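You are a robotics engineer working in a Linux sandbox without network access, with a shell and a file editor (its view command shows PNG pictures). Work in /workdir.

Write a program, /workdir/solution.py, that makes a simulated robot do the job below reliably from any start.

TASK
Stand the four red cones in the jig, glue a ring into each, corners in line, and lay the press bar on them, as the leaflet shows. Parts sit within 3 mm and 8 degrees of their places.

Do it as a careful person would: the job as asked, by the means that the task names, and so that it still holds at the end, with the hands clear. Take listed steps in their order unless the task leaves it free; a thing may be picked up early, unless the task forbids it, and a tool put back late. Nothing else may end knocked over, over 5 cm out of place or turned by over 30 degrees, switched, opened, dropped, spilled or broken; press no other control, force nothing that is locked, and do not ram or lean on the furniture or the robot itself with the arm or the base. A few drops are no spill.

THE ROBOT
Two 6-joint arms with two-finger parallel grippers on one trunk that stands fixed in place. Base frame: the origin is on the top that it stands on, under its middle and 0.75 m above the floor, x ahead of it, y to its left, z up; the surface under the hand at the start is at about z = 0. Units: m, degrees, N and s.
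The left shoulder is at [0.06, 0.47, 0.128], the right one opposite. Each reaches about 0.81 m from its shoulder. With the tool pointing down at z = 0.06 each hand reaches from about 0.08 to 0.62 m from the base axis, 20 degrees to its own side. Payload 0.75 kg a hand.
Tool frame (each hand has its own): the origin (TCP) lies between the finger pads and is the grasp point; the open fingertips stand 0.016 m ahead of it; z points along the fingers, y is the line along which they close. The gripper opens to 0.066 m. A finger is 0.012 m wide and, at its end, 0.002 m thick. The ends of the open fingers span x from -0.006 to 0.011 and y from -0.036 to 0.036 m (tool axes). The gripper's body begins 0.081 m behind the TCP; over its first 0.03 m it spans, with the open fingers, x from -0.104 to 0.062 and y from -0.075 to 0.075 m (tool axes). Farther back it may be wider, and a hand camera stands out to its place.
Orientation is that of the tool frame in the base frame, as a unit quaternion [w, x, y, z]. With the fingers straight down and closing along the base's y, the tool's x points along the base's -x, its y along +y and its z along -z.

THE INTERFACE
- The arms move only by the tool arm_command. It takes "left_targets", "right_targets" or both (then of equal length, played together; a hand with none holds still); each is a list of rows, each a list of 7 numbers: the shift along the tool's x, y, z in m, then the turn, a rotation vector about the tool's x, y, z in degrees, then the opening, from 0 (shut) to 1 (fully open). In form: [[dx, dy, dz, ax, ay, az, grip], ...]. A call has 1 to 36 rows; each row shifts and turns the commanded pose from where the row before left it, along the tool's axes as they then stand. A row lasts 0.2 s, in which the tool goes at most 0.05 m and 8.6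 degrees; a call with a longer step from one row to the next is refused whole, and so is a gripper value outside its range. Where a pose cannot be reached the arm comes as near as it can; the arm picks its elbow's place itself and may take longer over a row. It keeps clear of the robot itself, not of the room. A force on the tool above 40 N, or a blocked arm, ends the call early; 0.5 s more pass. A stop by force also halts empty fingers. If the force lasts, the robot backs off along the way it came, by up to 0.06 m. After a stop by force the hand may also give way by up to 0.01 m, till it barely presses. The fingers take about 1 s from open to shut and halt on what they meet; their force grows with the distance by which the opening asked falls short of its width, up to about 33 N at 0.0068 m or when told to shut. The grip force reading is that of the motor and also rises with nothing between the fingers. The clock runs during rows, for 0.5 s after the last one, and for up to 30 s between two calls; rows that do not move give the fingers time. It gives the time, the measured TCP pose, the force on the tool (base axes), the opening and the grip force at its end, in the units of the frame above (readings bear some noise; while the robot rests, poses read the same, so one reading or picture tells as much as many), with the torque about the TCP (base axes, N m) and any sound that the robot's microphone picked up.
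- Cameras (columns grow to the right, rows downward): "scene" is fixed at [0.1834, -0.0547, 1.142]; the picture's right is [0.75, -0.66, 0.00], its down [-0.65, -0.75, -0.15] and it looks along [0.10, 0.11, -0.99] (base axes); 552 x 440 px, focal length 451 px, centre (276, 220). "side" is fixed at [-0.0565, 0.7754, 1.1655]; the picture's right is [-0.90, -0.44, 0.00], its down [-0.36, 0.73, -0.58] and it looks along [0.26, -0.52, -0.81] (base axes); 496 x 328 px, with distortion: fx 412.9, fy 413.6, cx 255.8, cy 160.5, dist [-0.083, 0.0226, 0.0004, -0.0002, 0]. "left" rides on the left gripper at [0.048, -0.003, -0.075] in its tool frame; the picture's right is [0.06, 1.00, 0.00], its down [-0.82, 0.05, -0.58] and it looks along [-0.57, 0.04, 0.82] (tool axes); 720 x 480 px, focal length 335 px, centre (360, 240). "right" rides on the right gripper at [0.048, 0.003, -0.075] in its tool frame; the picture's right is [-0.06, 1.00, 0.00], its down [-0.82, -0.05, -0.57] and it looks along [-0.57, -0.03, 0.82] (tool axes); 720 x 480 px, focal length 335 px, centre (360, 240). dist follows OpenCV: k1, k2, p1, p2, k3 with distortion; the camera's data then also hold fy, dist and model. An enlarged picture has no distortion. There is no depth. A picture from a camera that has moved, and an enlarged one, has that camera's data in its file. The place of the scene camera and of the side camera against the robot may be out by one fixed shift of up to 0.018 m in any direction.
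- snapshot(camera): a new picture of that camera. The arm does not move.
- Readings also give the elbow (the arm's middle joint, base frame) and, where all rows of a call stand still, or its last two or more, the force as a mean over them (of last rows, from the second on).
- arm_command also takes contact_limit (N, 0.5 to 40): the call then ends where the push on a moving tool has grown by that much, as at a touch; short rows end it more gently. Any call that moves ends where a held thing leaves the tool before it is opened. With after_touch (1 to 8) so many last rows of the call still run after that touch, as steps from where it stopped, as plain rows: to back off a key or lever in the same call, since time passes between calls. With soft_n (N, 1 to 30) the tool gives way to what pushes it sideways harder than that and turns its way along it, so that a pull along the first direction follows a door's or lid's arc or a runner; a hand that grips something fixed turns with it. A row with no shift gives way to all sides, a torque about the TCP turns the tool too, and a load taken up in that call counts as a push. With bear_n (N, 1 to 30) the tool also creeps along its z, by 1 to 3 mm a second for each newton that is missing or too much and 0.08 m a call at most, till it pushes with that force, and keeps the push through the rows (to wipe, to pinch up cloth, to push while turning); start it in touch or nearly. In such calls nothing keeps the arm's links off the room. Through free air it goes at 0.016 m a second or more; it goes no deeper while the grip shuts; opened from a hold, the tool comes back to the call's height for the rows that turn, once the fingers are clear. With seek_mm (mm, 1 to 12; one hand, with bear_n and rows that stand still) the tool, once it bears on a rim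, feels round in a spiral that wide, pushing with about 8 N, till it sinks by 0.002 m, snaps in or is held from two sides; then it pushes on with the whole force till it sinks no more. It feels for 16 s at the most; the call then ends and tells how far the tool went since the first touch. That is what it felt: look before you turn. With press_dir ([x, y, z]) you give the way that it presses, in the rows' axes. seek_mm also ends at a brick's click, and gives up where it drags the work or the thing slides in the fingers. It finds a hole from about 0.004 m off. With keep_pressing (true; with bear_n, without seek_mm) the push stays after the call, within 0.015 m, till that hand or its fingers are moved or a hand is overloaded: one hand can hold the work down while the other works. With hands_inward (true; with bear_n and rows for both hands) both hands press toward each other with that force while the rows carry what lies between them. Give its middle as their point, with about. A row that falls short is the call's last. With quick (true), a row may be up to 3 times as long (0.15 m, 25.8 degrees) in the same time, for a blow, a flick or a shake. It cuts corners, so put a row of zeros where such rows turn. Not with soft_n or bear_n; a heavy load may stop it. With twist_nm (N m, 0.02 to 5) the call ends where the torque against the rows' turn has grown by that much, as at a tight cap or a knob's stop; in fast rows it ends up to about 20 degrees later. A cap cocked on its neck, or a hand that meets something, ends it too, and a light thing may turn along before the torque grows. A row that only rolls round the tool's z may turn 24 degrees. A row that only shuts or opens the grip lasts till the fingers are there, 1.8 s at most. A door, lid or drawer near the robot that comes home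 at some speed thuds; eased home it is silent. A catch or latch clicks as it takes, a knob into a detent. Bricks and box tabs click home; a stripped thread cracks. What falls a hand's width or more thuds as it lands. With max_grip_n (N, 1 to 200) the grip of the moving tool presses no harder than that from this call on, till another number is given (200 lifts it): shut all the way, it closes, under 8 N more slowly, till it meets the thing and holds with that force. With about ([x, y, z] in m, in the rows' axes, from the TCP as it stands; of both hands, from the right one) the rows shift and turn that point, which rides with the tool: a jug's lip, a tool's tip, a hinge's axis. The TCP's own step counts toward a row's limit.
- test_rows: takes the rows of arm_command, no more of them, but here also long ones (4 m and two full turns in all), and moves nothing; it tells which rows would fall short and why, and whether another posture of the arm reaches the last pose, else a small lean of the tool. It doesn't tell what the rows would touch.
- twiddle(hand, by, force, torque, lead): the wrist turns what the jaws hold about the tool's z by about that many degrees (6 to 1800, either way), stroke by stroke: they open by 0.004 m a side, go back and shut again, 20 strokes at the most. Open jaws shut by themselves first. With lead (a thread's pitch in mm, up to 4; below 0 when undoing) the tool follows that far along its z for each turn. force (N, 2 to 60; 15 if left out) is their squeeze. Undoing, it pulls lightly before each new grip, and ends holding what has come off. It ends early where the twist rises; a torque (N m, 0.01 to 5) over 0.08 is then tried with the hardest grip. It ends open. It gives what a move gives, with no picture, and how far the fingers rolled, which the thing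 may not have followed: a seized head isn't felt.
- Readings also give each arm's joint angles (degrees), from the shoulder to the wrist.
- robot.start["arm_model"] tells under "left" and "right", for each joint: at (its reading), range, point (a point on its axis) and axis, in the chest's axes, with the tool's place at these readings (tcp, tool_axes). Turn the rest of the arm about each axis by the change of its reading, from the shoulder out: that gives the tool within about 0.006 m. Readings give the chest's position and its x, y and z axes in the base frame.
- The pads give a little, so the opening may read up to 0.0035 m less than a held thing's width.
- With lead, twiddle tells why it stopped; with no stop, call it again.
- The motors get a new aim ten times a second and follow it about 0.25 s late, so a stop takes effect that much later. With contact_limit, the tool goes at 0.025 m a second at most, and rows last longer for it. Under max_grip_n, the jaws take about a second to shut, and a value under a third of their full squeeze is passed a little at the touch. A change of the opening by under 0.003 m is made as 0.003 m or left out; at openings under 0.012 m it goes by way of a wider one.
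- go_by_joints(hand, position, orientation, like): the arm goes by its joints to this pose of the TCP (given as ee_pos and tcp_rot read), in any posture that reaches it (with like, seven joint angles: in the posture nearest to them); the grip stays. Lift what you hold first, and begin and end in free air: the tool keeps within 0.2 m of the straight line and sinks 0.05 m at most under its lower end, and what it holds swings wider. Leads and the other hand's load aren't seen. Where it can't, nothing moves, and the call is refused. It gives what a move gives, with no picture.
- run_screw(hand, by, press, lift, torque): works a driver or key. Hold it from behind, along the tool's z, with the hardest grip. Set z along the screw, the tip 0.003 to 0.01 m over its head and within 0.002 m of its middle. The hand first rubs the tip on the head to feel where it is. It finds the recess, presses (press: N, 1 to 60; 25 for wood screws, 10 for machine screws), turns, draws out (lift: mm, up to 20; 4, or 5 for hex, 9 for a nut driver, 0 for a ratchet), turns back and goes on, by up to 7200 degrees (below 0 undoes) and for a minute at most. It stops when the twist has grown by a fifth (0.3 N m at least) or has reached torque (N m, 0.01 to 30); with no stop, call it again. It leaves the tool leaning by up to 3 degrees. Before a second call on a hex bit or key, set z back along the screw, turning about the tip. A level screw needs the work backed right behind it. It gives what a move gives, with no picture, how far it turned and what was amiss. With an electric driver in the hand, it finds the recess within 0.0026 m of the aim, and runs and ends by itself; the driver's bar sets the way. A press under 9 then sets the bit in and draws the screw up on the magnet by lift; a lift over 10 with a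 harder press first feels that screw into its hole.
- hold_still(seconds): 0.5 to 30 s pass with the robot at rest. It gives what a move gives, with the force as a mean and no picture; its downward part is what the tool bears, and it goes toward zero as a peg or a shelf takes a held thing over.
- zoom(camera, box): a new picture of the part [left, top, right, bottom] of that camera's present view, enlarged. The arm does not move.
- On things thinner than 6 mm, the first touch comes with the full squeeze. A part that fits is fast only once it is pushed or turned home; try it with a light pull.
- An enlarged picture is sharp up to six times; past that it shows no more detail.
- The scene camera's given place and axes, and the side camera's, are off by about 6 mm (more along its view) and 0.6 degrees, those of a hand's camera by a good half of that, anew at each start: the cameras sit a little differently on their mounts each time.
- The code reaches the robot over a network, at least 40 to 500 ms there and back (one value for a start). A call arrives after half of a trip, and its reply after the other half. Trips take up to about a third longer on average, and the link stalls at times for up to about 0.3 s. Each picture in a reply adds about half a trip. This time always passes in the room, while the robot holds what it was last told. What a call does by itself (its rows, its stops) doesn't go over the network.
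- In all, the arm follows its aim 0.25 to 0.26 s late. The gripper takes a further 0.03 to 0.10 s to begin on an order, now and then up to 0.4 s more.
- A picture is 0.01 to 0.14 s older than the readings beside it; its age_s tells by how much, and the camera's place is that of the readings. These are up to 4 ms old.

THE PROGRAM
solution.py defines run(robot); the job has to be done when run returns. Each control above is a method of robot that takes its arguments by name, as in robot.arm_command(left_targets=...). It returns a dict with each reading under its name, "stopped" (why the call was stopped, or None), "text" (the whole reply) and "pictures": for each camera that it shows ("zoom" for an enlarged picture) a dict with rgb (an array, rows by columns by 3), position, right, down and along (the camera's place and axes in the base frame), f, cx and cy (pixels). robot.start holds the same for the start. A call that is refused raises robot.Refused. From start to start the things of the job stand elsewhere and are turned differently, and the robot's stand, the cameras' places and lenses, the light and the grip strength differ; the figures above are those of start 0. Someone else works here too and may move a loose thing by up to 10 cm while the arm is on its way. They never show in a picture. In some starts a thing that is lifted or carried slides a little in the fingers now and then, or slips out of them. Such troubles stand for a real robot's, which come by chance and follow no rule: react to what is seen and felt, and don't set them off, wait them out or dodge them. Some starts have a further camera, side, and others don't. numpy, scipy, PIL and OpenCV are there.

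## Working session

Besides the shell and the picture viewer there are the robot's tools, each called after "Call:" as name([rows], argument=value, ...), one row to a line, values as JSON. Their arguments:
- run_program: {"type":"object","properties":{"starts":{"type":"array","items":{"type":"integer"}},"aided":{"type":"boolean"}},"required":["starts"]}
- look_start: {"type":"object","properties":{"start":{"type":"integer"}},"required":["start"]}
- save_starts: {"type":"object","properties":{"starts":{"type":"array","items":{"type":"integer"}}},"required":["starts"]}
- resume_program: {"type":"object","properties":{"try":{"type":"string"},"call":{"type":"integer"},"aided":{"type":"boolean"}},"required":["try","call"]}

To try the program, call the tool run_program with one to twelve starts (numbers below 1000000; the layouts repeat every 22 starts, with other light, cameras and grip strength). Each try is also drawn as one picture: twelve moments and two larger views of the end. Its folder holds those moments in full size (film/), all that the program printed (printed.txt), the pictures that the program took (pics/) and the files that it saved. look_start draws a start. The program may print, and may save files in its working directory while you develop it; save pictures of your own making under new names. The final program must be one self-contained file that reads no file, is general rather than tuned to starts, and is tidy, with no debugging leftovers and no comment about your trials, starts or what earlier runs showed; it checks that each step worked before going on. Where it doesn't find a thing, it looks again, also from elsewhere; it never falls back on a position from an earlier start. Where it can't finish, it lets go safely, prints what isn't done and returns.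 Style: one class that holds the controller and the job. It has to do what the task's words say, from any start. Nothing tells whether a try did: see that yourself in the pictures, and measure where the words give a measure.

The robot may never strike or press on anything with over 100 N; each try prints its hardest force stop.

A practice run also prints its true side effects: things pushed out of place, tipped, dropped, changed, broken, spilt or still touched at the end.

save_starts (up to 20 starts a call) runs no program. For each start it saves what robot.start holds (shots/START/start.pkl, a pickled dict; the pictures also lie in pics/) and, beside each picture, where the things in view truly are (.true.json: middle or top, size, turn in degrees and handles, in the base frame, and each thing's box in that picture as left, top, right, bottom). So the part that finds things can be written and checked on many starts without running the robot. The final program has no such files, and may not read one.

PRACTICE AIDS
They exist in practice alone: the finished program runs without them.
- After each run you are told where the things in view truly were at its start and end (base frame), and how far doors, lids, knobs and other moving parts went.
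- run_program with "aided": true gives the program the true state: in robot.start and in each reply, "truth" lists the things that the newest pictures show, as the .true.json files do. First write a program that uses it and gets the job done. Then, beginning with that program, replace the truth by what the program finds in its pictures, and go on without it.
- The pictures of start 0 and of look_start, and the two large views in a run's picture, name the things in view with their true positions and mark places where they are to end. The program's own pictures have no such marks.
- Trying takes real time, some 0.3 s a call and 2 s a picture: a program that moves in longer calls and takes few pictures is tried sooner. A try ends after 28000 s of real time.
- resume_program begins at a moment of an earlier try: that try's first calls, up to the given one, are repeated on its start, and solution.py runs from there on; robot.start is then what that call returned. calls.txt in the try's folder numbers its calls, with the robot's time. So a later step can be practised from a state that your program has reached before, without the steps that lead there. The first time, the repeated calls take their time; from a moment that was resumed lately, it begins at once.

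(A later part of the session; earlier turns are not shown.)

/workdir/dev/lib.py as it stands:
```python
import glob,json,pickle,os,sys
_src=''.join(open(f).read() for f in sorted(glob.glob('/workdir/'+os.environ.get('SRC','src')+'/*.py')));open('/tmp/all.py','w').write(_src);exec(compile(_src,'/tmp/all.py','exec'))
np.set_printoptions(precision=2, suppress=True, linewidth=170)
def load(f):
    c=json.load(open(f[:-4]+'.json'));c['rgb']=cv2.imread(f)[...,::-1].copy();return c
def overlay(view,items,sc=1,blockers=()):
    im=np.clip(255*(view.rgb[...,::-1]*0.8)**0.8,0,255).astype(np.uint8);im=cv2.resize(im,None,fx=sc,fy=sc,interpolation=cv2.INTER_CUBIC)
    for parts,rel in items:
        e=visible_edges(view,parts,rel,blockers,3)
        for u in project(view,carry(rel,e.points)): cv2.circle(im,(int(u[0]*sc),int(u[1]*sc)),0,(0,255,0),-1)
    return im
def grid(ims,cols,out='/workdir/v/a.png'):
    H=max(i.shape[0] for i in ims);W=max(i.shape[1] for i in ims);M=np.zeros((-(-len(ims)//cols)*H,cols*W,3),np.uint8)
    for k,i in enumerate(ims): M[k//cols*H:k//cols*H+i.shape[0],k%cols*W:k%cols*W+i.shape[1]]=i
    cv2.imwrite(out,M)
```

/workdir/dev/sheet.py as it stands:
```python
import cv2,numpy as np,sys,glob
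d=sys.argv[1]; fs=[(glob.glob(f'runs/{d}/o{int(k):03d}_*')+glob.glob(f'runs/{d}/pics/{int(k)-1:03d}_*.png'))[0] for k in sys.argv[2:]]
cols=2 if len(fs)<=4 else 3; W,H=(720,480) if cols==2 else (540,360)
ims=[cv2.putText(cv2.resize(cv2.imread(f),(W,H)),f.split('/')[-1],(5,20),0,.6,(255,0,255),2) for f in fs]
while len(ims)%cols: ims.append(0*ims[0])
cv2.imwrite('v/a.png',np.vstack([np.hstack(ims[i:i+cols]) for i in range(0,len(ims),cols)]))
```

```bash
cd /workdir; sed -n 300,570p src/g_job.py; cat dev/harness.py
```

```text
            if arm.width < opening - 0.003:
                self.set_grip(hand, max(arm.width - 0.003, 0))
                self.glide(hand, raised(self.place(hand), 0.003), speed=0.2)
                self.set_grip(hand, opening)
        arm.way_out = self.way_back(hand, self.place(hand), touched)[1]

    def release(self, hand, socket, seat):
        """Lets the load drop into its seat, draws back and checks that it sits there."""
        name, self.last_let_go = self.arms[hand].load, self.clock
        self.set_node(name, "jig", seat, spread(2, 2, 3, 2, 2, 2))
        try:
            self.let_go(hand, name, self.seated.get(("cone", socket)))
            self.play(hand, self.retreat(hand, *self.arms[hand].way_out), 0.5)
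            if not (self.sees(hand, name, "jig", *self.seated.values()) and self.check_seat(name)):
                raise RuntimeError(f"the {name} doesn't sit right")
        finally:
            if name not in self.seated.values():
                self.forget(name)

    def best_rest(self, hand, name, grasp):
        """The cost of the easiest way to set a thing down at or near its home, and its pose then.

        The hand returns to where it took the thing, however that has since been seen to sit in it.
        """
        label, arm, best = label_of(name), self.arms[hand], (np.inf, None)
        home = self.place("jig") @ self.home_of(name) @ (arm.grasp if arm.load else grasp) @ inv(grasp)
        home, ways = levelled(label, home) @ inv(KINDS[label].rest), landings(label, grasp, arm.opening)
        shifts = [(0, 0), *itertools.product((0.025, 0.05, 0.1, 0.15, 0.25), range(0, 360, 45))]
        options = [(cost - ways[0][0] + 20000 * reach + 10 * min(abs(yaw), 60), reach, bearing, yaw, landing)
                   for (cost, landing), (reach, bearing) in itertools.product(ways, shifts)
                   for yaw in range(-180, 180, 30 if reach > 0.05 else 15)]
        for cost, reach, bearing, yaw, landing in sorted(options, key=lambda option: option[0]):
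            if cost < best[0]:
                place = home @ pose(reach * turn(bearing * Z)[:, 0], turn(yaw * Z)) @ landing
                cost += (label == "bottle") * 1000 * (norm(place[:2, 2]) - SIDE[hand] * place[1, 2])
                cost += self.strain(hand, [raised(place, height) @ grasp for height in (0.03, 0)],
                                    ["bench"], (name, inv(grasp)))
                if cost < best[0]:
                    cost += self.way_back(hand, place @ grasp, (name, "bench"))[0] / 4
                    best = min(best, (cost, inv(self.place("jig")) @ place), key=lambda option: option[0])
        return best

    def carry_home(self, hand):
        """Takes the load to above the place where it is to be set down; gives that place."""
        name = self.arms[hand].load
        for step in range(3):
            cost, place = self.best_rest(hand, name, inv(self.load_of(hand)[1]))
            if cost == np.inf:
                raise RuntimeError(f"there is no room to set the {name} down")
            if not step or self.miss(hand, self.tool_for(hand, place, 0.03)) > 30:
                self.travel(hand, self.tool_for(hand, place, 0.03))
                self.sees(hand, name, "jig")
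            else:
                break
        return place

    def set_down(self, hand, place):
        """Lowers the load to a place and lets it go. If it lands askew, it has to be found anew."""
        name = self.arms[hand].load
        tool = self.tool_for(hand, place, -0.001)
        self.glide(hand, tool)
        if self.miss(hand, tool) > 4:
            self.glide(hand, tool)
        self.set_on_bench(name, self.place(name), 4)
        self.let_go(hand, name, "bench")
        if name != "bottle" or norm((place - self.home_of(name))[:2, 3]) < 0.04:
            self.away.discard(name)
        if angle_between(place[:3, 2], self.seen_from("jig", name)[:3, 2]) > 14:
            self.forget(name)
            self.upset = True

    # ------------------------------------------------------------ the steps

    def prepare(self):
        for hand in SIDE:
            self.calibrate_camera(hand)
        self.park(*SIDE)
        self.survey()
        for hand in SIDE:
            self.calibrate_arm(hand)
        self.calibrated = True

    def stand_cone(self, socket):
        hand, seat = self.fetch("cone", socket)
        self.hover(hand, seat, GRIPS["cone"].hover)
        self.bring(hand, seat, 0.03, 3)
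        self.settle(hand, self.tool_for(hand, seat, GRIPS["cone"].release), 2.5, tries=3)
        self.release(hand, socket, seat)

    def best_bead(self, hand, socket, grasp):
        """The cost of the easiest way to draw the nozzle along a seat, and the bottle's poses.

        The nozzle points at the middle of the stretch, so that it leans clear of the rim.
        """
        best, jig, cone = (np.inf, None), self.place("jig"), self.seated["cone", socket]
        spots = {direction: glue_spot(socket, direction) for direction in range(0, 360, 30)}
        for (first, last), tilt, yaw, roll in itertools.product(
                ((-120, 120), (-60, 120), (-120, 60)), (25, 35, 45, 55), spots, range(-50, 51, 25)):
            arc = [(yaw + k) % 360 for k in range(first, last + 1, 30) if tilt < 50 or abs(k) <= 90]
            cost = (tilt - 25) ** 2 / 6 + 15 * (9 - len(arc))
            if cost < best[0]:
                bottle = pose(rotation=tool_axes(yaw, tilt, roll - heading(grasp[:3, 2]))) @ inv(NOZZLE)
                bead = [pose(spots[direction]) @ bottle for direction in arc]
                tools = list(jig @ bead @ grasp)
                tools = [raised(tools[len(tools) // 2], 0.04), *tools, raised(tools[-1], 0.04)]
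                cost += self.effort(hand, tools[0])
            if cost < best[0]:
                cost += self.strain(hand, tools, [cone], ("bottle", inv(grasp)))
                best = min(best, (cost, bead), key=lambda option: option[0])
        return best

    def lay_bead(self, hand, socket, depth):
        """Draws the nozzle round most of a cone's seat, aimed a depth below it."""
        cost, bead = self.best_bead(hand, socket, inv(self.load_of(hand)[1]))
        if cost == np.inf:
            raise RuntimeError("the nozzle can't be brought to the seat")
        inward = (SOCKET_Y[socket] * Y - carry(bead[0], NOZZLE[:3, 3])) * [1, 1, 0]
        first = pose(0.002 * inward / norm(inward)) @ bead[0]
        self.hover(hand, bead[len(bead) // 2], 0.03)
        self.bring(hand, first, 0.013, 2)
        self.settle(hand, self.tool_for(hand, first, 0), 2.5, 0.3, tries=2)
        self.glide(hand, *(self.tool_for(hand, dab, -depth) for dab in bead[1:]), speed=0.17, pressing=True)
        self.fresh_until[socket] = self.clock + OPEN_TIME
        self.arms[hand].way_out = [raised(self.place(hand), 0.035)]

    def glue_on(self, socket):
        """The area, in square mm, of the glue that shows on a cone's seat."""
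        cone = self.seated["cone", socket]
        view = self.look_closely("scene", self.place(cone)[:3, 3], 0.05, cone)
        corners = np.array([glue_spot(socket, direction) for direction in range(30, 391, 60)])
        middle = np.vstack([np.linspace(a, b, 32, endpoint=False) for a, b in zip(corners, corners[1:])])
        outward = (middle - SOCKET_Y[socket] * Y) * [1, 1, 0] / 0.0275
        seat = middle + np.arange(-4, 4.1)[:, None, None] / 1000 * outward
        return look_up(colour_map(view, "white"), pixel_of(view, carry(self.place("jig"), seat))).sum()

    def put_glue(self, socket):
        hand = self.pick("bottle", GRIPS["bottle"], self.loose,
                         lambda hand, _, grasp: self.best_bead(hand, socket, grasp)[0])
        for depth in (0.001, 0.003, 0.005):
            self.lay_bead(hand, socket, depth)
            place = self.carry_home(hand)
            if self.glue_on(socket) > 150:
                return self.set_down(hand, place)
        raise RuntimeError("no glue shows on the seat")

    def time_left(self):
        """The seconds for which glue that waits for its ring is still fresh."""
        return min((until - self.clock for socket, until in enumerate(self.fresh_until)
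                    if until > self.clock and ("ring", socket) not in self.seated), default=np.inf)

    def check_fresh(self, socket, needed):
        if self.clock + needed > self.fresh_until[socket]:
            raise RuntimeError("the glue would be dry before the ring is in")

    def glue_ring(self, socket):
        """Puts glue on a cone's seat and sets a ring into it while the glue is fresh."""
        if not self.loose("ring"):
            raise RuntimeError("found no ring")
        self.best_grasp(self.loose("ring"), GRIPS["ring"], lambda *way: self.best_seat(*way, socket)[0])
        self.put_glue(socket)
        hand, seat = self.fetch("ring", socket)
        self.check_fresh(socket, 6)
        self.hover(hand, seat, GRIPS["ring"].hover)
        if self.time_left() > 9:
            self.bring(hand, seat, 0.02, 4)
        bite = 0.016 - lowest_point(fingertips(self.arms[hand].width), inv(self.load_of(hand)[1]))
        self.settle(hand, self.tool_for(hand, seat, max(bite, RING_BITE) + 0.003), 2, 0.3, tries=2)
        self.check_fresh(socket, 0)
        self.release(hand, socket, seat)

    def put_back(self, label, attempt):
        """Takes up a thing that has gone astray and sets it down where, and as, it lay before."""
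        hand = self.pick(label, stray_grip(label, attempt), self.astray, lambda *way: self.best_rest(*way)[0])
        self.set_down(hand, self.carry_home(hand))
        self.park(hand)

    def hole_misses(self):
        """Where the underside of each of the bar's holes is from the top of its pin."""
        holes = carry(self.seen_from("jig", "bar"), HOLES)
        return holes - np.sign(holes[:, 1:2]) * PIN_Y * Y - PIN_TOP * Z

    def lay_bar(self):
        hand, seat = self.fetch("bar", 0)
        level = PIN_TOP - SEAT_HEIGHT["bar"] - HOLES[0, 2]
        self.hover(hand, seat, GRIPS["bar"].hover)
        self.bring(hand, seat, level + 0.012, 2)
        for _ in range(8):
            for _ in range(10):
                self.glide(hand, self.tool_for(hand, seat, level + 0.005), speed=0.3)
                if norm(self.hole_misses()[:, :2], axis=1).max() < 0.0012:
                    break
            self.look_at_load(hand)
            if norm(self.hole_misses()[:, :2], axis=1).max() < 0.0018:
                self.glide(hand, self.tool_for(hand, seat, level - 0.011), speed=0.2)
                self.add_doubt("bar", spread(1.5, 0.3, 0.5, 1, 1, 2))
                self.look_at_load(hand)
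                if self.hole_misses()[:, 2].max() < -0.003:
                    break
        else:
            raise RuntimeError("the bar doesn't go onto the pins")
        self.glide(hand, self.tool_for(hand, seat, GRIPS["bar"].release), speed=0.2)
        self.release(hand, 0, seat)

    # ------------------------------------------------------------ the job

    def left_to_do(self):
        """The steps of the task that aren't done, in their order, each with what it is called."""
        cones = [(f"stand a cone in socket {socket + 1}", partial(self.stand_cone, socket))
                 for socket in range(4) if ("cone", socket) not in self.seated]
        rings = [(f"glue a ring into cone {socket + 1}", partial(self.glue_ring, socket))
                 for socket in RING_ORDER if ("ring", socket) not in self.seated]
        return cones + rings + [("lay the press bar on the rings", self.lay_bar)] * (("bar", 0) not in self.seated)

    def chores(self):
        texts = {f"put the {name} back": label_of(name) for name in self.astray() + self.missing("bottle")}
        return [(text, partial(self.put_back, label, self.tries[text])) for text, label in texts.items()]

    def recover(self):
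        """Draws the hands back from whatever they were at, sets down what they hold and parks them."""
        self.take_readings(self.robot.hold_still(seconds=1.0))
        for hand, arm in self.arms.items():
            if arm.load:
                self.play(hand, self.retreat(hand, lifted(hand, self.place(hand), 0.05)), 0.5)
                self.set_down(hand, self.carry_home(hand))
            elif arm.grip == 0 or self.gaps(hand, self.joints(hand)).min() < MARGIN:
                self.let_go(hand, *self.things(), "bench")
        self.park(*SIDE)

    def attempt(self, action):
        """Tells whether an action went through."""
        try:
            action()
        except (RuntimeError, self.robot.Refused) as trouble:
            print("Trouble:", trouble)
            return False
        return True

    def next_step(self):
        """Looks at the bench and takes a step: first a chore, unless that has been tried in vain."""
        if any(arm.grip == 0 for arm in self.arms.values()):
            self.recover()
        if not self.calibrated:
            self.prepare()
        self.survey()
        chores, steps = self.chores(), self.left_to_do()[:1]
        self.upset = bool(chores)
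        if chores or steps:
            text, step = min(chores + steps, key=lambda entry: self.tries[entry[0]] - 2 * (entry in chores))
            self.tries[text] += 1
            step()
            if (text, step) in steps:
                self.tries.clear()

    def work(self):
        self.take_readings(self.robot.hold_still(seconds=0.5))
        for _ in range(MOST_STEPS):
            if (self.left_to_do() or self.chores()) and not self.attempt(self.next_step):
                self.upset = True
                any(self.attempt(self.recover) for _ in range(3))
        any(self.attempt(self.recover) for _ in range(3))
        for text, _ in self.left_to_do() + self.chores():
            print("Not done:", text)
        for socket in self.unglued:
            print(f"Not done: the ring of cone {socket + 1} fell in where there was no fresh glue")


def run(robot):
    Assembly(robot).work()
# ================= development harness (not part of the final program)
import time, pickle, traceback, copy, os
np.set_printoptions(precision=2, suppress=True, linewidth=200)
LOG = open('log.txt', 'w')
def P(*a):
    print(*a, file=LOG, flush=True)
def overlay(view, items, blockers=()):
    im = np.clip(255 * (view.rgb[..., ::-1] * 0.8) ** 0.8, 0, 255).astype(np.uint8).copy()
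    for parts, rel, bl, col in items:
        e = visible_edges(view, parts, rel, bl, 3)
        for u in project(view, carry(rel, e.points)): cv2.circle(im, (int(u[0]), int(u[1])), 0, col, -1)
    return im
class Counting:
    def __init__(s, robot):
        s.robot = robot; s.start = robot.start; s.Refused = robot.Refused; s.n = 0; s.t = robot.start.get('time_s', 0); s.truth = robot.start.get('truth'); s.last = robot.start
    def __getattr__(s, k):
        f = getattr(s.robot, k)
        def g(**kw):
            r = f(**kw); s.n += 1; s.t = r.get('time_s', s.t); s.last = r
            if r.get('truth'): s.truth = r['truth']
            if r.get('stopped'): P('   STOP', r['stopped'], '|', r['text'][:600].replace('\n', ' / '))
            elif k == 'arm_command':
                extra = [l for l in r['text'].split('\n') if not any(w in l.split(':')[0] for w in ('left_', 'right_', 'chest', 'time_s'))]
                if extra and extra != getattr(Counting, 'seen', None): Counting.seen = extra; P('   TEXT', extra)
            return r
        return g
CEN = {'cone': (0, 0, -.0495), 'ring': (0, 0, .008), 'bottle': (0, 0, .054), 'bar': (0, 0, .024)}
class Dev(Assembly):
    def __init__(s, robot):
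        s.robot = robot
        if 'scene' in robot.start.get('pictures', {}) and robot.start.get('time_s', 1) < .5: super().__init__(robot)
    def tag(s): return f'[{s.robot.n} {s.robot.t:.0f}s]'
    def absorb(s, camera, name, fit, wanted=True):
        before = s.seen_from(camera, name); odd = s.weigh(camera, name, fit)[2]
        ok = super().absorb(camera, name, fit, wanted)
        msg = ''
        k = name.split()[0]
        if s.robot.truth and k in CEN:
            c = carry(s.place(name), CEN[k]); T = [t for t in s.robot.truth if k in t['name']]
            if T:
                b = min(T, key=lambda t: norm(c - t['centre'])); msg = f"truth err {(c - b['centre']) * 1e3} yaw {b['yaw']} tilt {b['tilt']}"
        P(s.tag(), ' fit', camera[:5], name, f'sh {fit.share:.2f} n {fit.count} odd {odd:.0f} d', to_twist(inv(before) @ s.seen_from(camera, name)).round(1), 'local', to_twist(s.nodes[name].local).round(1) if s.nodes[name].parent else '', msg, '' if ok else 'REFUSED')
        return ok
    def observe(s, view, name, wanted=False):
        r = super().observe(view, name, wanted)
        if r is False: P(s.tag(), ' MISS', view.camera, name)
        view.drawn = getattr(view, 'drawn', []) + [(kind_of(name).parts, s.seen_from(view.camera, name), s.blockers(view, name), (0, 255, 0) if r else (0, 0, 255))]
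        cv2.imwrite(f'o{view.n:03d}_{view.source}.jpg', overlay(view, view.drawn))
        return r
    def view_of(s, camera, picture):
        v = super().view_of(camera, picture); v.n = s.robot.n
        if camera in SIDE: P(s.tag(), ' creep', to_twist(inv(s.arms[camera].tool) @ camera_pose(picture) @ inv(CAMERA_MOUNT[camera])))
        return v
    def match_resting(s, camera, label, spot):
        f = super().match_resting(camera, label, spot); P(s.tag(), ' spot', camera, label, spot[:2] * 1e3, f'{f.share:.2f} {f.count} m {f.merit:.2f}'); return f
    def match_tumbled(s, view, label, spot):
        t = time.process_time(); fs = super().match_tumbled(view, label, spot)
        P(s.tag(), ' TUMBLE', label, spot[:2] * 1e3, [f'{f.share:.2f}/{f.count}/{f.merit:.2f}/t{angle_between((view.frame @ f.relative)[:3, 2], Z):.0f}' for f in fs[:4]], f'cpu {time.process_time() - t:.1f}'); return fs
    def discover_tumbled(s, view, overview, label, spot):
        name = s.missing(label)[0]; super().discover_tumbled(view, overview, label, spot)
        if name in s.nodes: F = s.place(name); P(s.tag(), ' FOUND', name, carry(F, CEN[label]) * 1e3, 'on jig', carry(s.seen_from('jig', name), CEN[label]) * 1e3, f'tilt {angle_between(F[:3, 2], Z):.0f} head {heading(F[:, 2]):.0f} rest', is_at_rest(label, F))
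    def look_down(s, spot):
        P(s.tag(), ' LOOK', spot * 1e3); return super().look_down(spot)
    def play(s, hand, path, speed, pressing=False):
        a = s.arms[hand]; lean = a.lean.copy(); q0 = s.joints(hand)
        super().play(hand, path, speed, pressing)
        e = s.joints(hand) - path[-1]; T = chain(hand, path[-1])[-1]
        P(s.tag(), hand[0], 'q', s.joints(hand).round(0), 'dq', (path[-1] - q0).round(1), 'e', e.round(2), 'flip', ((a.lean - lean) / 2).astype(int), 'mm', ((chain(hand, s.joints(hand))[-1] - T)[:3, 3] * 1e3).round(1), f'w {a.width * 1e3:.1f}')
    def set_grip(s, hand, opening, **kw):
        n = s.robot.n; super().set_grip(hand, opening, **kw)
        if n != s.robot.n: P(s.tag(), 'grip', hand, opening, kw, s.arms[hand].width, s.robot.last[hand + '_finger_force'])
    def route(s, hand, start, goal):
        t = time.process_time(); p = super().route(hand, start, goal)
        P(s.tag(), ' route', len(p), f'gap {s.gaps(hand, p, load=s.load_of(hand)).min() * 1e3:.0f} cpu {time.process_time() - t:.1f}'); return p
    def best_bead(s, hand, socket, grasp):
        t = time.process_time(); c, d = super().best_bead(hand, socket, grasp); B = d[0] if d else np.eye(4); P(s.tag(), f' bead {hand[0]} s{socket} c{c:.0f} az{heading(B[:,2]):.0f} t{angle_between(B[:3,2],-Z):.0f} h{heading((B@grasp)[:,2]):.0f} cpu {time.process_time() - t:.1f}'); return c, d
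    def best_rest(s, hand, name, grasp):
        t = time.process_time(); c, p = super().best_rest(hand, name, grasp); P(s.tag(), f' rest {hand} {name} c{c:.0f}', None if p is None else to_twist(inv(s.homes[name]) @ p).round(), f'cpu {time.process_time() - t:.1f}'); return c, p
    def check_fresh(s, socket, needed):
        P(s.tag(), f' AGE s{socket} {s.clock - s.fresh_until[socket] + OPEN_TIME:.1f} needed {needed}'); super().check_fresh(socket, needed)
    def check_seat(s, name):
        F = s.seen_from('jig', name); k = label_of(name); r = super().check_seat(name)
        if k in SEAT_HEIGHT and F[2, 3] > .08: P(s.tag(), ' SEAT', name, min((to_twist(inv(seat) @ F) for j in range(4) for seat in seats_of(k, j)), key=norm).round(1), r)
        return r
    def forget(s, name):
        P(s.tag(), ' FORGET', name); super().forget(name)
    def attempt(s, action):
        def g():
            try: action()
            except (RuntimeError, s.robot.Refused) as e: P(s.tag(), '!! TROUBLE', e); raise
        return super().attempt(g)
    def best_grasp(s, names, grip, onward):
        t = time.process_time(); h, n, g = super().best_grasp(names, grip, onward); T = s.place(n) @ g
        P(s.tag(), ' grasp', h, n, s.place(n)[:3, 3] * 1e3, f'head {heading(-T[:,0] if T[2,2] < -.99 else T[:,2]):.0f} slant {angle_between(T[:3,2],-Z):.0f} on thing {angle_between(g[:3,2],-Z):.0f} at {g[2,3]*1e3:.0f} tips {lowest_point(fingertips(.066), T)*1e3:.0f} cpu {time.process_time() - t:.1f}'); return h, n, g
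    def glue_on(s, k):
        d = super().glue_on(k); P(s.tag(), f' GLUE {k} area {d:.0f} pic {s.robot.n}'); return d
    def hole_misses(s):
        m = super().hole_misses(); t = (m * 1e3).round(1).tolist()
        if t != getattr(Dev, 'hm', None): Dev.hm = t; P(s.tag(), ' HOLES', t)
        return m
    def glide(s, hand, *tools, **kw):
        super().glide(hand, *tools, **kw); L = s.arms[hand].load
        if L and 'jig' in s.nodes:
            F = s.seen_from('jig', L) @ (NOZZLE if L == 'bottle' else np.eye(4)); k = 0 if L == 'bar' else SOCKET_Y[np.argmin(abs(SOCKET_Y - F[1, 3]))]
            P(s.tag(), ' AT', L, (F[:3, 3] - [0, k, SEAT_HEIGHT.get(label_of(L), .1165)]) * 1e3, 'rot', rotvec(F), f'miss {s.miss(hand, tools[-1]):.1f} F', s.robot.last.get(hand + '_wrist_force'))
    def checkpoint(s, label):
        pickle.dump({k: v for k, v in s.__dict__.items() if k != 'robot'}, open(f'cp_{label}.pkl', 'wb')); P(s.tag(), 'CHECKPOINT', label, 'call', s.robot.n)
        P('   offsets', {h: a.offsets for h, a in s.arms.items()})
    def restore(s, path):
        s.__dict__.update(pickle.load(open(path, 'rb')))
        st = path.split('_start')[1].split('/')[0]
        s.robot.start = {**s.robot.start, 'pictures': {c: {**__import__('json').load(open(f'{os.path.dirname(path)}/pics/000_{c}.json')), 'rgb': cv2.imread(f'{os.path.dirname(path)}/pics/000_{c}.png')} for c in ('scene', 'left', 'right')}} if not hasattr(s, 'lenses') else s.robot.start
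        if not hasattr(s, 'lenses'): s.lenses = {c: lens_of(p) for c, p in s.robot.start['pictures'].items()}
        for a in s.arms.values(): a.opening = getattr(a, 'opening', .066); a.adrift = getattr(a, 'adrift', False)
        if 'left_ee_pos' in s.robot.start: s.take_readings(s.robot.start)
for _n in [n for n in ('prepare', 'pick', 'stand_cone', 'lay_bead', 'glue_ring', 'lay_bar', 'recover', 'set_down', 'put_back', 'search') if hasattr(Assembly, n)]:
    def _wrap(_n=_n):
        def f(s, *a, **k):
            P(s.tag(), '==', _n, [x for x in a if isinstance(x, (str, int))])
            r = getattr(Assembly, _n)(s, *a, **k)
            if _n not in ('set_down', 'lay_bead'): s.checkpoint(f'{s.robot.n:03d}_{_n}')
            return r
        setattr(Dev, _n, f)
    _wrap()
def run(robot):
    job = Dev(Counting(robot))
    try: main(job)
    except Exception: P(traceback.format_exc()); print(traceback.format_exc()[-400:])
    P(job.tag(), 'END cpu', time.process_time())
def main(job): job.work()
```

```bash
cd /workdir; cat dev/label.py; cat dev/off.py; ls runs/056_start58 | head -30; ./lg 056_start58 220 | grep -i bottle | head -30
```

```text
exec(open('/workdir/dev/off.py').read())
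import re
YAW={51:-53,52:-78,53:-117,54:-104,55:-108,56:-106,57:-80,58:-96,59:-70,60:-127,61:-89,62:-99}
def case(st):
    d=f'runs/056_start{st}'; J=job_of(3); J.__dict__.update(pickle.load(open(sorted(glob.glob(d+'/cp_*prepare*'))[0],'rb')))
    n=int(re.findall(r'\[(\d+) \d+s\]\s+spot scene bottle',open(d+'/log.txt').read())[0])
    f=max(f for f in glob.glob(d+'/pics/*_zoom.png') if int(f.split('/')[-1][:3])<=n)
    return J,J.view_of('scene',load(f)),f
if __name__=='__main__':
  ims=[]
  for st in YAW:
    J,v,f=case(st); P=pose(J.place('bottle')[:3,3],turn(YAW[st]*Z))
    v.balls=np.zeros((0,4))
    fit=fit_model(v,BOTTLE,inv(v.frame)@P,spread(.1,.1,.1,4,4,.3)); P=v.frame@fit.relative
    th,z=np.meshgrid(np.radians(np.arange(-200,20,1.)),np.arange(60,-1,-.5))
    pts=np.dstack([17*np.cos(th),11.5*np.sin(th),z])/1000
    nrm=np.dstack([np.cos(th)/17,np.sin(th)/11.5,0*z])@P[:3,:3].T
    W=carry(P,pts); im=look_up(v.rgb,pixel_of(v,W))*(((v.frame[:3,3]-W)*nrm).sum(2)>0)[...,None]
    im=cv2.resize((255*(im[...,::-1]*.8).clip(0,1)).astype(np.uint8),None,fx=2,fy=2)
    for a in (-150,-120,-90,-60,-30): im[:,2*(a+200)]=(255,0,0)
    for h in (10,20,30,40,50): im[4*(60-h)]=(255,0,0)
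    ims.append(cv2.putText(im,f'{st} {fit.share:.2f}',(5,20),0,.6,(255,0,255),2))
  grid(ims,3)
exec(open('/workdir/dev/lib.py').read())
import time
def truth_of(st):
    T={}
    for f in glob.glob(f'shots/{st}/pics/*true.json'):
        for t in json.load(open(f))['things']: T[(t['name'],*t['centre'])]=t
    return list(T.values())
def job_of(st):
    S=pickle.load(open(f'shots/{st}/start.pkl','rb'));J=Assembly(Record(start=S));n={}
    T=truth_of(st);c=np.array([t['centre'] for t in T if 'cone' in t['name']])
    J.set_on_bench('jig',pose((c[:,0].min()+.013,c[:,1].min()-.308,0)),1)
    for t in T:
        k=[k for k in KINDS if k in t['name']]
        if not k: continue
        k=k[0];name=J.missing(k)[0]
        if k=='cone':
            R=turn((t['yaw']-90)*Z)@turn(71.3*Y);F=pose(t['centre']+R[:,2]*.0495,R)
        else: F=pose([*t['centre'][:2],0],turn((t['yaw']-(0 if k=='bottle' else 90))*Z))
        J.set_on_bench(name,F,1); J.homes[name]=J.seen_from("jig",name)
    for h in SIDE: J.arms[h].reading=PARKED.copy()
    return J
def seated(st):
    J=job_of(st)
    for k,n in enumerate(J.things('cone')): J.set_node(n,'jig',pose((0,SOCKET_Y[k],SEAT_HEIGHT["cone"])),SLACK); J.seated['cone',k]=n
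    return J
calls.txt
cp_029_prepare.pkl
cp_039_pick.pkl
cp_051_stand_cone.pkl
cp_063_pick.pkl
cp_072_stand_cone.pkl
cp_087_pick.pkl
cp_096_stand_cone.pkl
cp_106_pick.pkl
cp_114_stand_cone.pkl
cp_126_pick.pkl
cp_150_pick.pkl
cp_158_glue_ring.pkl
cp_169_pick.pkl
cp_192_pick.pkl
cp_200_glue_ring.pkl
cp_211_pick.pkl
cp_234_pick.pkl
cp_242_glue_ring.pkl
cp_253_pick.pkl
cp_284_pick.pkl
cp_294_recover.pkl
cp_304_pick.pkl
cp_327_pick.pkl
cp_336_glue_ring.pkl
cp_348_pick.pkl
cp_368_lay_bar.pkl
cp_370_recover.pkl
film
film.png
[19 7s] spot scene bottle [398. -296.] 0.82 51 m 0.23
[19 7s] fit scene bottle sh 0.82 n 51 odd 0 d [0. -0. -3.6 0.2 -0.3 -0.] local 
[26 36s] fit right bottle sh 0.81 n 47 odd 1 d [-0. -0. -7.2 0.3 0.7 0.2] local 
[28 43s] fit right bottle sh 0.80 n 66 odd 0 d [0. -0. -0.7 0.2 -0.3 0.] local 
[30 47s] fit scene bottle sh 0.83 n 34 odd 0 d [-0. -0. -0.1 0.1 -0.3 -0.] local 
[54 89s] fit scene bottle sh 0.83 n 34 odd 0 d [-0. -0. -0.1 0. -0.3 -0.] local 
[75 128s] fit scene bottle sh 0.83 n 34 odd 0 d [-0. -0. -0. 0.2 -0.3 -0.] local 
[77 138s] fit scene bottle sh 0.83 n 34 odd 0 d [-0. -0. -0. 0.2 -0.4 -0.] local 
[97 176s] fit scene bottle sh 0.83 n 34 odd 0 d [0. -0. 0. 0.3 -0.3 -0.] local 
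[115 217s] fit scene bottle sh 0.78 n 32 odd 0 d [0. -0. 0.1 0.2 -0.3 -0.] local 
[115 217s] == pick ['bottle']
[115 217s] grasp right bottle [403.45 -297.93 0.06] head 63 slant 68 on thing 68 at 48 tips 34 cpu 23.2
[118 258s] fit right bottle sh 0.86 n 115 odd 6 d [-0.5 -0.5 5.7 0.9 3.5 2.] local 
[120 261s] fit right bottle sh 0.78 n 124 odd 3 d [-0. -0.1 2. 0.5 0.3 1.] local 
[123 266s] fit right bottle sh 0.66 n 134 odd 1 d [0.1 0.2 -0.2 -0.8 0.4 -1.1] local 
[125 272s] AT bottle [171.78 -73.26 22.88] rot [-0.13 0.01 39.94] miss 2.1 F [-0.9, 0.0, -5.0]
[126 272s] fit right bottle sh 0.69 n 114 odd 26 d [-1.9 2. -17.9 -1.8 -1.2 0.6] local [30.9 -106.1 -23.1 43.6 -2.4 17.6] 
[128 283s] fit right bottle sh 0.65 n 111 odd 2 d [-0.4 0.3 1.6 -1.9 -1.4 0.5] local [29.1 -106.1 -22.3 43.9 -2.5 15.3] 
[130 287s] AT bottle [-1.01 31.11 8.53] rot [-122.62 -68.8 63.28] miss 2.3 F [-2.1, -7.7, -0.2]
[131 288s] AT bottle [-0.15 30.46 7.88] rot [-122.25 -68.26 63.72] miss 1.1 F [0.0, 6.1, -2.3]
[132 288s] fit right bottle sh 0.61 n 102 odd 0 d [-0. -0.1 -0.1 0.1 -0. -0.1] local [29.2 -106.2 -22.4 43.9 -2.6 15.4] 
[134 293s] AT bottle [1.85 30.23 -1.76] rot [-122.22 -68.37 63.31] miss 3.5 F [-0.3, 2.0, 1.7]
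[135 295s] AT bottle [1.63 29.21 -4.48] rot [-122.53 -67.7 63.58] miss 2.3 F [0.7, 2.0, 1.5]
[136 300s] AT bottle [-0.82 -32.11 -7.36] rot [-122.52 -67.93 63.63] miss 2.5 F [0.4, 7.4, -1.4]
[136 300s] rest right bottle c207 [-0. 0. -16. -4. -2. -0.] cpu 0.0
[138 306s] fit right bottle sh 0.70 n 115 odd 0 d [0. -0.2 0. 0.3 0.2 0.1] local [29.1 -106.3 -22.4 43.7 -2.6 15.7] 
[138 306s] rest right bottle c203 [-0. 0. -16. -3. -2. -0.] cpu 0.0
[140 311s] AT bottle [171.92 -78.56 -7.16] rot [-0.36 -0.45 22.68] miss 3.5 F [1.0, 0.9, 5.4]
[160 344s] fit scene bottle sh 0.68 n 28 odd 0 d [-0. 0. 0. 0.9 1.1 -0.] local 
[160 344s] == pick ['bottle']
```

```bash
cd /workdir; ./lg 056_start58 160 | grep -i "bottle\|grip r" | sed -n 30,120p | grep -v "AT bottle"; ls runs/056_start58/pics | sed -n 1,60p | tr '\n' ' '; python3 dev/sheet.py 056_start58 19 26 28 118 120 123 126 160
```

```text
[141 313s] grip right 0.066 {} 0.0657 0.1
[148 327s] grip right 0 {'max_grip_n': 12} 0.057 9.7
[156 342s] grip right 0.066 {} 0.066 0.1
[160 344s] fit scene bottle sh 0.68 n 28 odd 0 d [-0. 0. 0. 0.9 1.1 -0.] local 
[160 344s] == pick ['bottle']
[160 344s] grasp right bottle [403.15 -299.77 -0.] head 68 slant 68 on thing 68 at 48 tips 34 cpu 17.5
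[162 371s] fit right bottle sh 0.90 n 119 odd 33 d [-0.4 -0.2 32.6 3.3 3. 0.7] local 
[164 374s] fit right bottle sh 0.86 n 138 odd 1 d [-0.1 -0. -1.2 -0.7 0.9 0.3] local 
[166 377s] fit right bottle sh 0.76 n 153 odd 2 d [-0.1 0. -1.5 -0.4 -0.8 -0.2] local 
[167 381s] grip right 0 {'max_grip_n': 19} 0.0198 19.8
[169 383s] fit right bottle sh 0.70 n 117 odd 2 d [0.1 -0.2 -1.7 0.4 -1.7 0.4] local [18. -111.3 -11.9 43.3 -1.2 18.] 
[171 393s] fit right bottle sh 0.79 n 134 odd 1 d [-0.3 0.3 -0.5 -0.4 -0.4 0.1] local [18.4 -110.9 -12.4 43.4 -1.4 17.5] 
[174 398s] fit right bottle sh 0.78 n 133 odd 0 d [-0. 0.1 -0.4 -0.3 -0.1 0.1] local [18.8 -110.7 -12.8 43.5 -1.5 17.2] 
[177 407s] rest right bottle c101 [0. 0. -3. -0. -2. -0.] cpu 0.0
[179 414s] fit right bottle sh 0.72 n 123 odd 1 d [0.4 -0.1 0.2 -0.1 0. 0.1] local [18.9 -110.9 -12.3 43.5 -1.4 17.1] 
[179 414s] rest right bottle c100 [0. 0. -3. -0. -2. -0.] cpu 0.0
[182 420s] grip right 0.066 {} 0.0657 0.0
[190 437s] grip right 0 {'max_grip_n': 12} 0.057 9.8
[198 454s] grip right 0.066 {} 0.066 0.1
[202 456s] fit scene bottle sh 0.82 n 32 odd 0 d [0. 0. 0. 0.2 -1.9 0.] local 
[202 456s] == pick ['bottle']
[202 456s] grasp right bottle [404.71 -299.13 0.] head 68 slant 68 on thing 68 at 48 tips 34 cpu 11.3
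[204 477s] fit right bottle sh 0.89 n 117 odd 14 d [-0.3 -0.2 11.4 1.8 4.4 1.4] local 
[206 481s] fit right bottle sh 0.84 n 134 odd 1 d [-0.2 -0. 1.4 -0.3 -0.7 -0.7] local 
[208 483s] fit right bottle sh 0.80 n 158 odd 0 d [-0.1 -0.1 -0.2 -0.1 -0.4 -0.] local 
[209 487s] grip right 0 {'max_grip_n': 19} 0.0198 19.7
[211 489s] fit right bottle sh 0.75 n 124 odd 1 d [0.2 -0.3 -0.7 0.3 -1.4 0.4] local [15.5 -111.7 -10.4 42.8 -1.1 19.2] 
[213 498s] fit right bottle sh 0.71 n 118 odd 1 d [-0.2 -0.1 0.2 -0.2 -0.2 0.] local [15.2 -111.8 -10.5 42.8 -1.2 18.9] 
[214 498s] fit scene bottle sh 0.64 n 29 odd 3 d [0.2 0.1 0.1 -3.1 1.8 1.1] local [15.1 -111.8 -10.4 43. -1. 17.4] 
[216 503s] fit right bottle sh 0.69 n 118 odd 1 d [-0. -0.1 -0.1 -0. -0.1 -0.2] local [15.2 -111.9 -10.5 43.1 -1.1 17.4] 
[217 503s] fit scene bottle sh 0.68 n 34 odd 0 d [-0. 0. 0.1 0.5 0.2 -0.4] local [15.1 -111.9 -10.5 43.1 -1.1 17.7] 
[219 512s] rest right bottle c99 [0. 0. -0. -1. -2. -0.] cpu 0.0
[221 519s] fit right bottle sh 0.70 n 115 odd 0 d [0.1 0. -0.1 0.1 -0. 0.] local [15.3 -111.9 -10.4 43.1 -1.1 17.7] 
[221 519s] rest right bottle c106 [0. 0. -1. -1. -2. -0.] cpu 0.0
[225 526s] grip right 0.066 {} 0.066 0.0
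[232 541s] grip right 0 {'max_grip_n': 12} 0.057 9.7
[240 557s] grip right 0.066 {} 0.066 0.2
[243 559s] fit scene bottle sh 0.85 n 34 odd 0 d [-0. 0. 0. 0.3 -1.6 0.] local 
[243 559s] == pick ['bottle']
[243 559s] grasp right bottle [404.21 -299.14 0.] head 69 slant 68 on thing 68 at 48 tips 34 cpu 19.5
[245 588s] fit right bottle sh 0.75 n 102 odd 7 d [-0.4 -0.4 6.8 0.3 2. 1.5] local 
[247 591s] fit right bottle sh 0.82 n 133 odd 4 d [0.2 0.1 4.7 0.4 0.7 0.5] local 
[250 595s] fit right bottle sh 0.76 n 148 odd 0 d [-0. -0.1 -0.1 0.2 -0.3 0.2] local 
[251 600s] grip right 0 {'max_grip_n': 19} 0.0207 19.9
[253 602s] fit right bottle sh 0.77 n 126 odd 0 d [-0.4 -0.5 -1.1 0.1 0.3 0.4] local [15.3 -111.8 -11. 41.9 -1. 19.9] 
[255 611s] fit right bottle sh 0.76 n 125 odd 0 d [-0.2 -0.1 0. -0. -0.1 -0.1] local [15.1 -111.9 -11.1 42. -1.1 19.9] 
[261 619s] fit right bottle sh 0.75 n 123 odd 0 d [0.1 -0.4 -0.4 0.1 -0. -0.1] local [15.5 -112.3 -11.4 42.1 -1.1 20.] 
[264 628s] rest right bottle c79 [0. 0. -1. 0. 0. -0.] cpu 0.0
[266 636s] fit right bottle sh 0.75 n 121 odd 0 d [0.1 0.1 0.1 0.1 0.1 0.2] local [15.5 -112.2 -11.2 41.9 -1.1 20.] 
[266 636s] rest right bottle c85 [0. 0. -1. 0. 0. -0.] cpu 0.0
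[269 642s] grip right 0.066 {} 0.066 0.0
[282 668s] grip right 0 {'max_grip_n': 12} 0.057 9.3
[293 695s] grip right 0.066 {} 0.066 0.1
[295 703s] fit scene bottle sh 0.92 n 36 odd 0 d [-0. -0. 0. -0.1 -2. 0.] local 
[295 703s] == pick ['bottle']
[295 703s] grasp right bottle [403.68 -297.24 0.] head 68 slant 68 on thing 68 at 48 tips 34 cpu 18.1
[297 728s] fit right bottle sh 0.83 n 110 odd 5 d [-0.1 -0.1 5.7 0.1 2.9 0.9] local 
[299 730s] fit right bottle sh 0.85 n 137 odd 1 d [0.2 0.1 0.1 0. 0.4 0.3] local 
[301 733s] fit right bottle sh 0.84 n 167 odd 3 d [-0. -0.3 1.2 0.4 -0.1 0.6] local 
[302 737s] grip right 0 {'max_grip_n': 19} 0.0216 18.9
[304 738s] fit right bottle sh 0.84 n 141 odd 3 d [0.5 -0.3 -0.4 1.4 -1.4 1.3] local [28.8 -109.8 -18.6 43. 0.4 19.7] 
[306 747s] fit right bottle sh 0.76 n 129 odd 1 d [-0.1 0. -0.1 -0.1 -0. -0.2] local [28.9 -109.8 -18.7 43.2 0.4 19.7] 
[310 753s] fit right bottle sh 0.75 n 129 odd 1 d [0. -0.2 -0.5 0. -0. -0.1] local [29.4 -110. -19. 43.3 0.4 19.8] 
[313 761s] rest right bottle c23 [0. 0. -1. 1. -1. -0.] cpu 0.0
[315 768s] fit right bottle sh 0.80 n 134 odd 0 d [0. 0.1 -0.2 0.1 0.1 0.2] local [29.6 -109.9 -19.1 43.1 0.4 19.8] 
[315 768s] rest right bottle c18 [0. 0. -1. 1. -1. -0.] cpu 0.0
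000_left.json 000_left.png 000_right.json 000_right.png 000_scene.json 000_scene.png 000_side.json 000_side.png 002_left.json 002_left.png 003_right.json 003_right.png 007_scene.json 007_scene.png 008_zoom.json 008_zoom.png 009_zoom.json 009_zoom.png 010_zoom.json 010_zoom.png 011_zoom.json 011_zoom.png 012_zoom.json 012_zoom.png 013_zoom.json 013_zoom.png 014_zoom.json 014_zoom.png 016_zoom.json 016_zoom.png 017_zoom.json 017_zoom.png 018_zoom.json 018_zoom.png 019_zoom.json 019_zoom.png 020_zoom.json 020_zoom.png 021_zoom.json 021_zoom.png 024_left.json 024_left.png 027_left.json 027_left.png 031_right.json 031_right.png 034_right.json 034_right.png 036_scene.json 036_scene.png 039_left.json 039_left.png 041_left.json 041_left.png 044_left.json 044_left.png 048_left.json 048_left.png 051_left.json 051_left.png 
```

View /workdir/v/a.png

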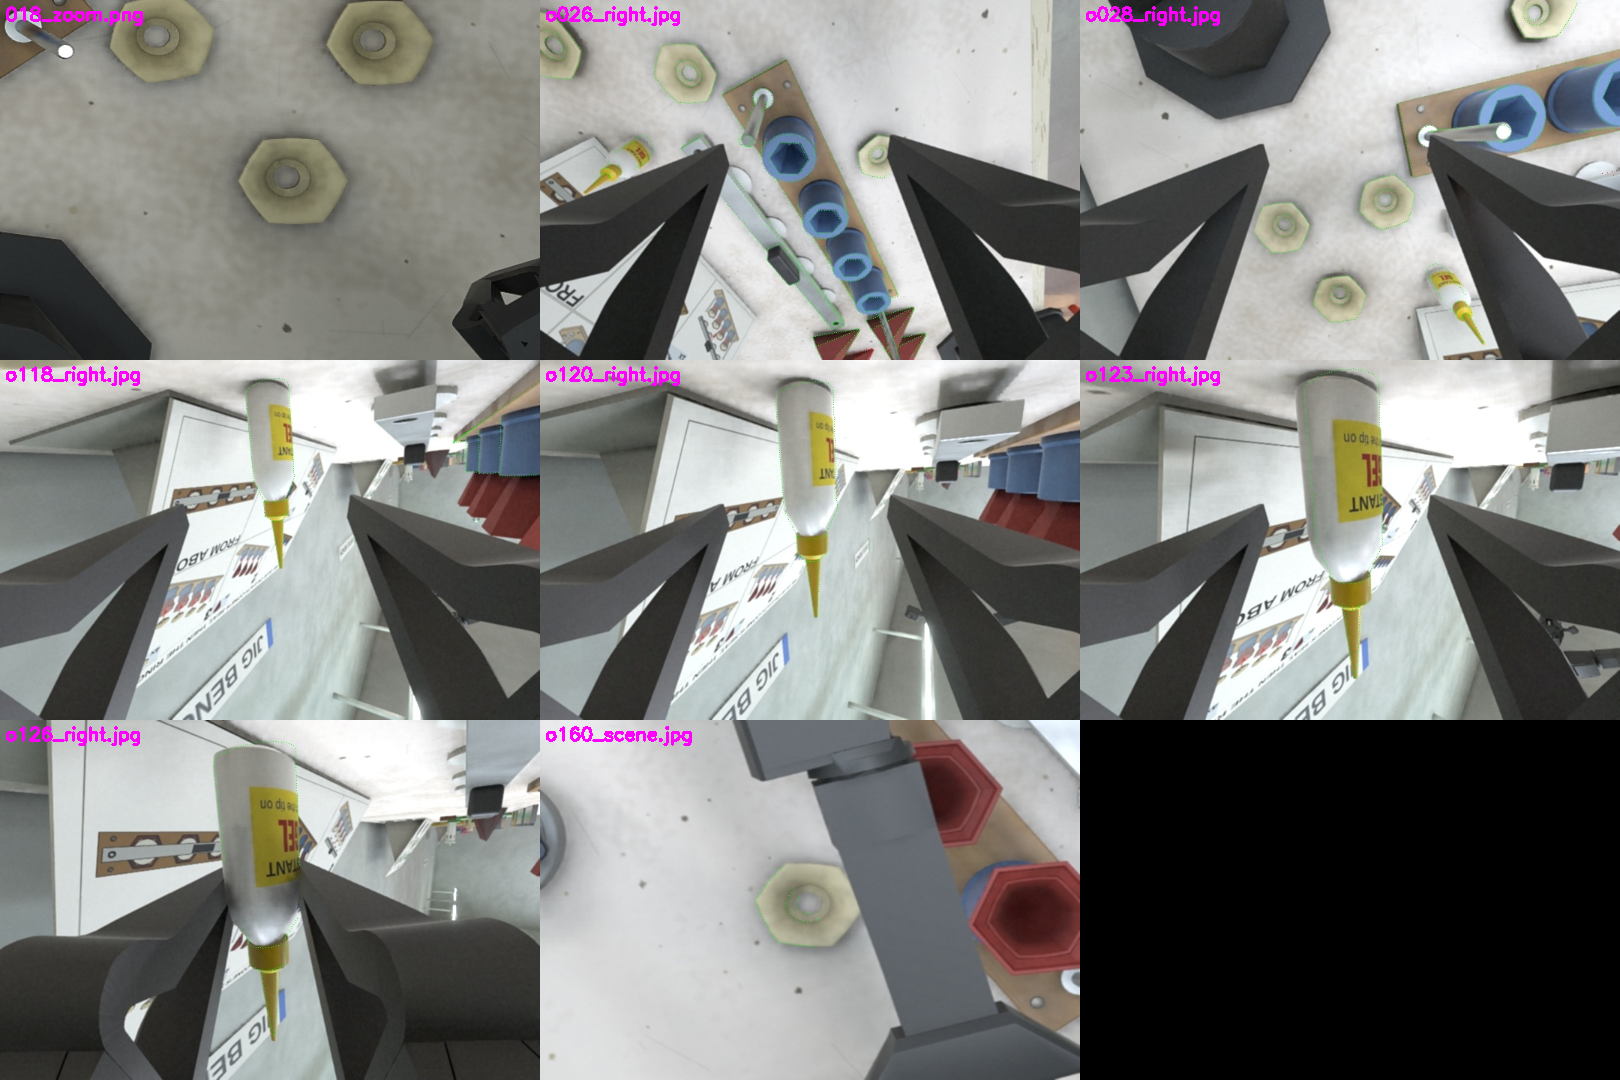

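```bash
cd /workdir; sed -n 112,126p runs/056_start58/calls.txt | cut -c1-150; cat dev/sheet.py; cat dev/lib.py; ls runs/056_start58/pics | grep png | sed -n 60,85p | tr '\n' ' '; cat runs/056_start58/pics/024_left.json
```

```text
112 214.8 s arm_command
113 217.2 s arm_command
114 217.6 s snapshot
115 219.8 s snapshot
116 252.5 s arm_command
117 257.5 s arm_command
118 258.0 s snapshot
119 260.6 s arm_command
120 261.1 s snapshot
121 264.5 s arm_command
122 265.9 s arm_command
123 266.4 s snapshot
124 270.6 s arm_command
125 272.4 s arm_command
126 272.9 s snapshot
import cv2,numpy as np,sys,glob
d=sys.argv[1]; fs=[(glob.glob(f'runs/{d}/o{int(k):03d}_*')+glob.glob(f'runs/{d}/pics/{int(k)-1:03d}_*.png'))[0] for k in sys.argv[2:]]
cols=2 if len(fs)<=4 else 3; W,H=(720,480) if cols==2 else (540,360)
ims=[cv2.putText(cv2.resize(cv2.imread(f),(W,H)),f.split('/')[-1],(5,20),0,.6,(255,0,255),2) for f in fs]
while len(ims)%cols: ims.append(0*ims[0])
cv2.imwrite('v/a.png',np.vstack([np.hstack(ims[i:i+cols]) for i in range(0,len(ims),cols)]))
import glob,json,pickle,os,sys
_src=''.join(open(f).read() for f in sorted(glob.glob('/workdir/'+os.environ.get('SRC','src')+'/*.py')));open('/tmp/all.py','w').write(_src);exec(compile(_src,'/tmp/all.py','exec'))
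np.set_printoptions(precision=2, suppress=True, linewidth=170)
def load(f):
    c=json.load(open(f[:-4]+'.json'));c['rgb']=cv2.imread(f)[...,::-1].copy();return c
def overlay(view,items,sc=1,blockers=()):
    im=np.clip(255*(view.rgb[...,::-1]*0.8)**0.8,0,255).astype(np.uint8);im=cv2.resize(im,None,fx=sc,fy=sc,interpolation=cv2.INTER_CUBIC)
    for parts,rel in items:
        e=visible_edges(view,parts,rel,blockers,3)
        for u in project(view,carry(rel,e.points)): cv2.circle(im,(int(u[0]*sc),int(u[1]*sc)),0,(0,255,0),-1)
    return im
def grid(ims,cols,out='/workdir/v/a.png'):
    H=max(i.shape[0] for i in ims);W=max(i.shape[1] for i in ims);M=np.zeros((-(-len(ims)//cols)*H,cols*W,3),np.uint8)
    for k,i in enumerate(ims): M[k//cols*H:k//cols*H+i.shape[0],k%cols*W:k%cols*W+i.shape[1]]=i
    cv2.imwrite(out,M)
129_left.png 131_left.png 134_left.png 138_left.png 139_scene.png 143_right.png 145_right.png 149_right.png 152_right.png 155_right.png 156_zoom.png 159_right.png 160_zoom.png 166_right.png 167_zoom.png 172_right.png 174_right.png 176_right.png 179_right.png 181_right.png 184_right.png 188_right.png 189_scene.png 190_zoom.png 193_right.png 195_right.png {"position": [0.1911, 0.1902, 0.3153], "right": [0.9217, 0.3867, 0.0315], "down": [0.3217, -0.8072, 0.4949], "along": [0.2168, -0.4461, -0.8683], "f": 335.1, "cx": 360.0, "cy": 240.0, "age_s": 0.077}
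```

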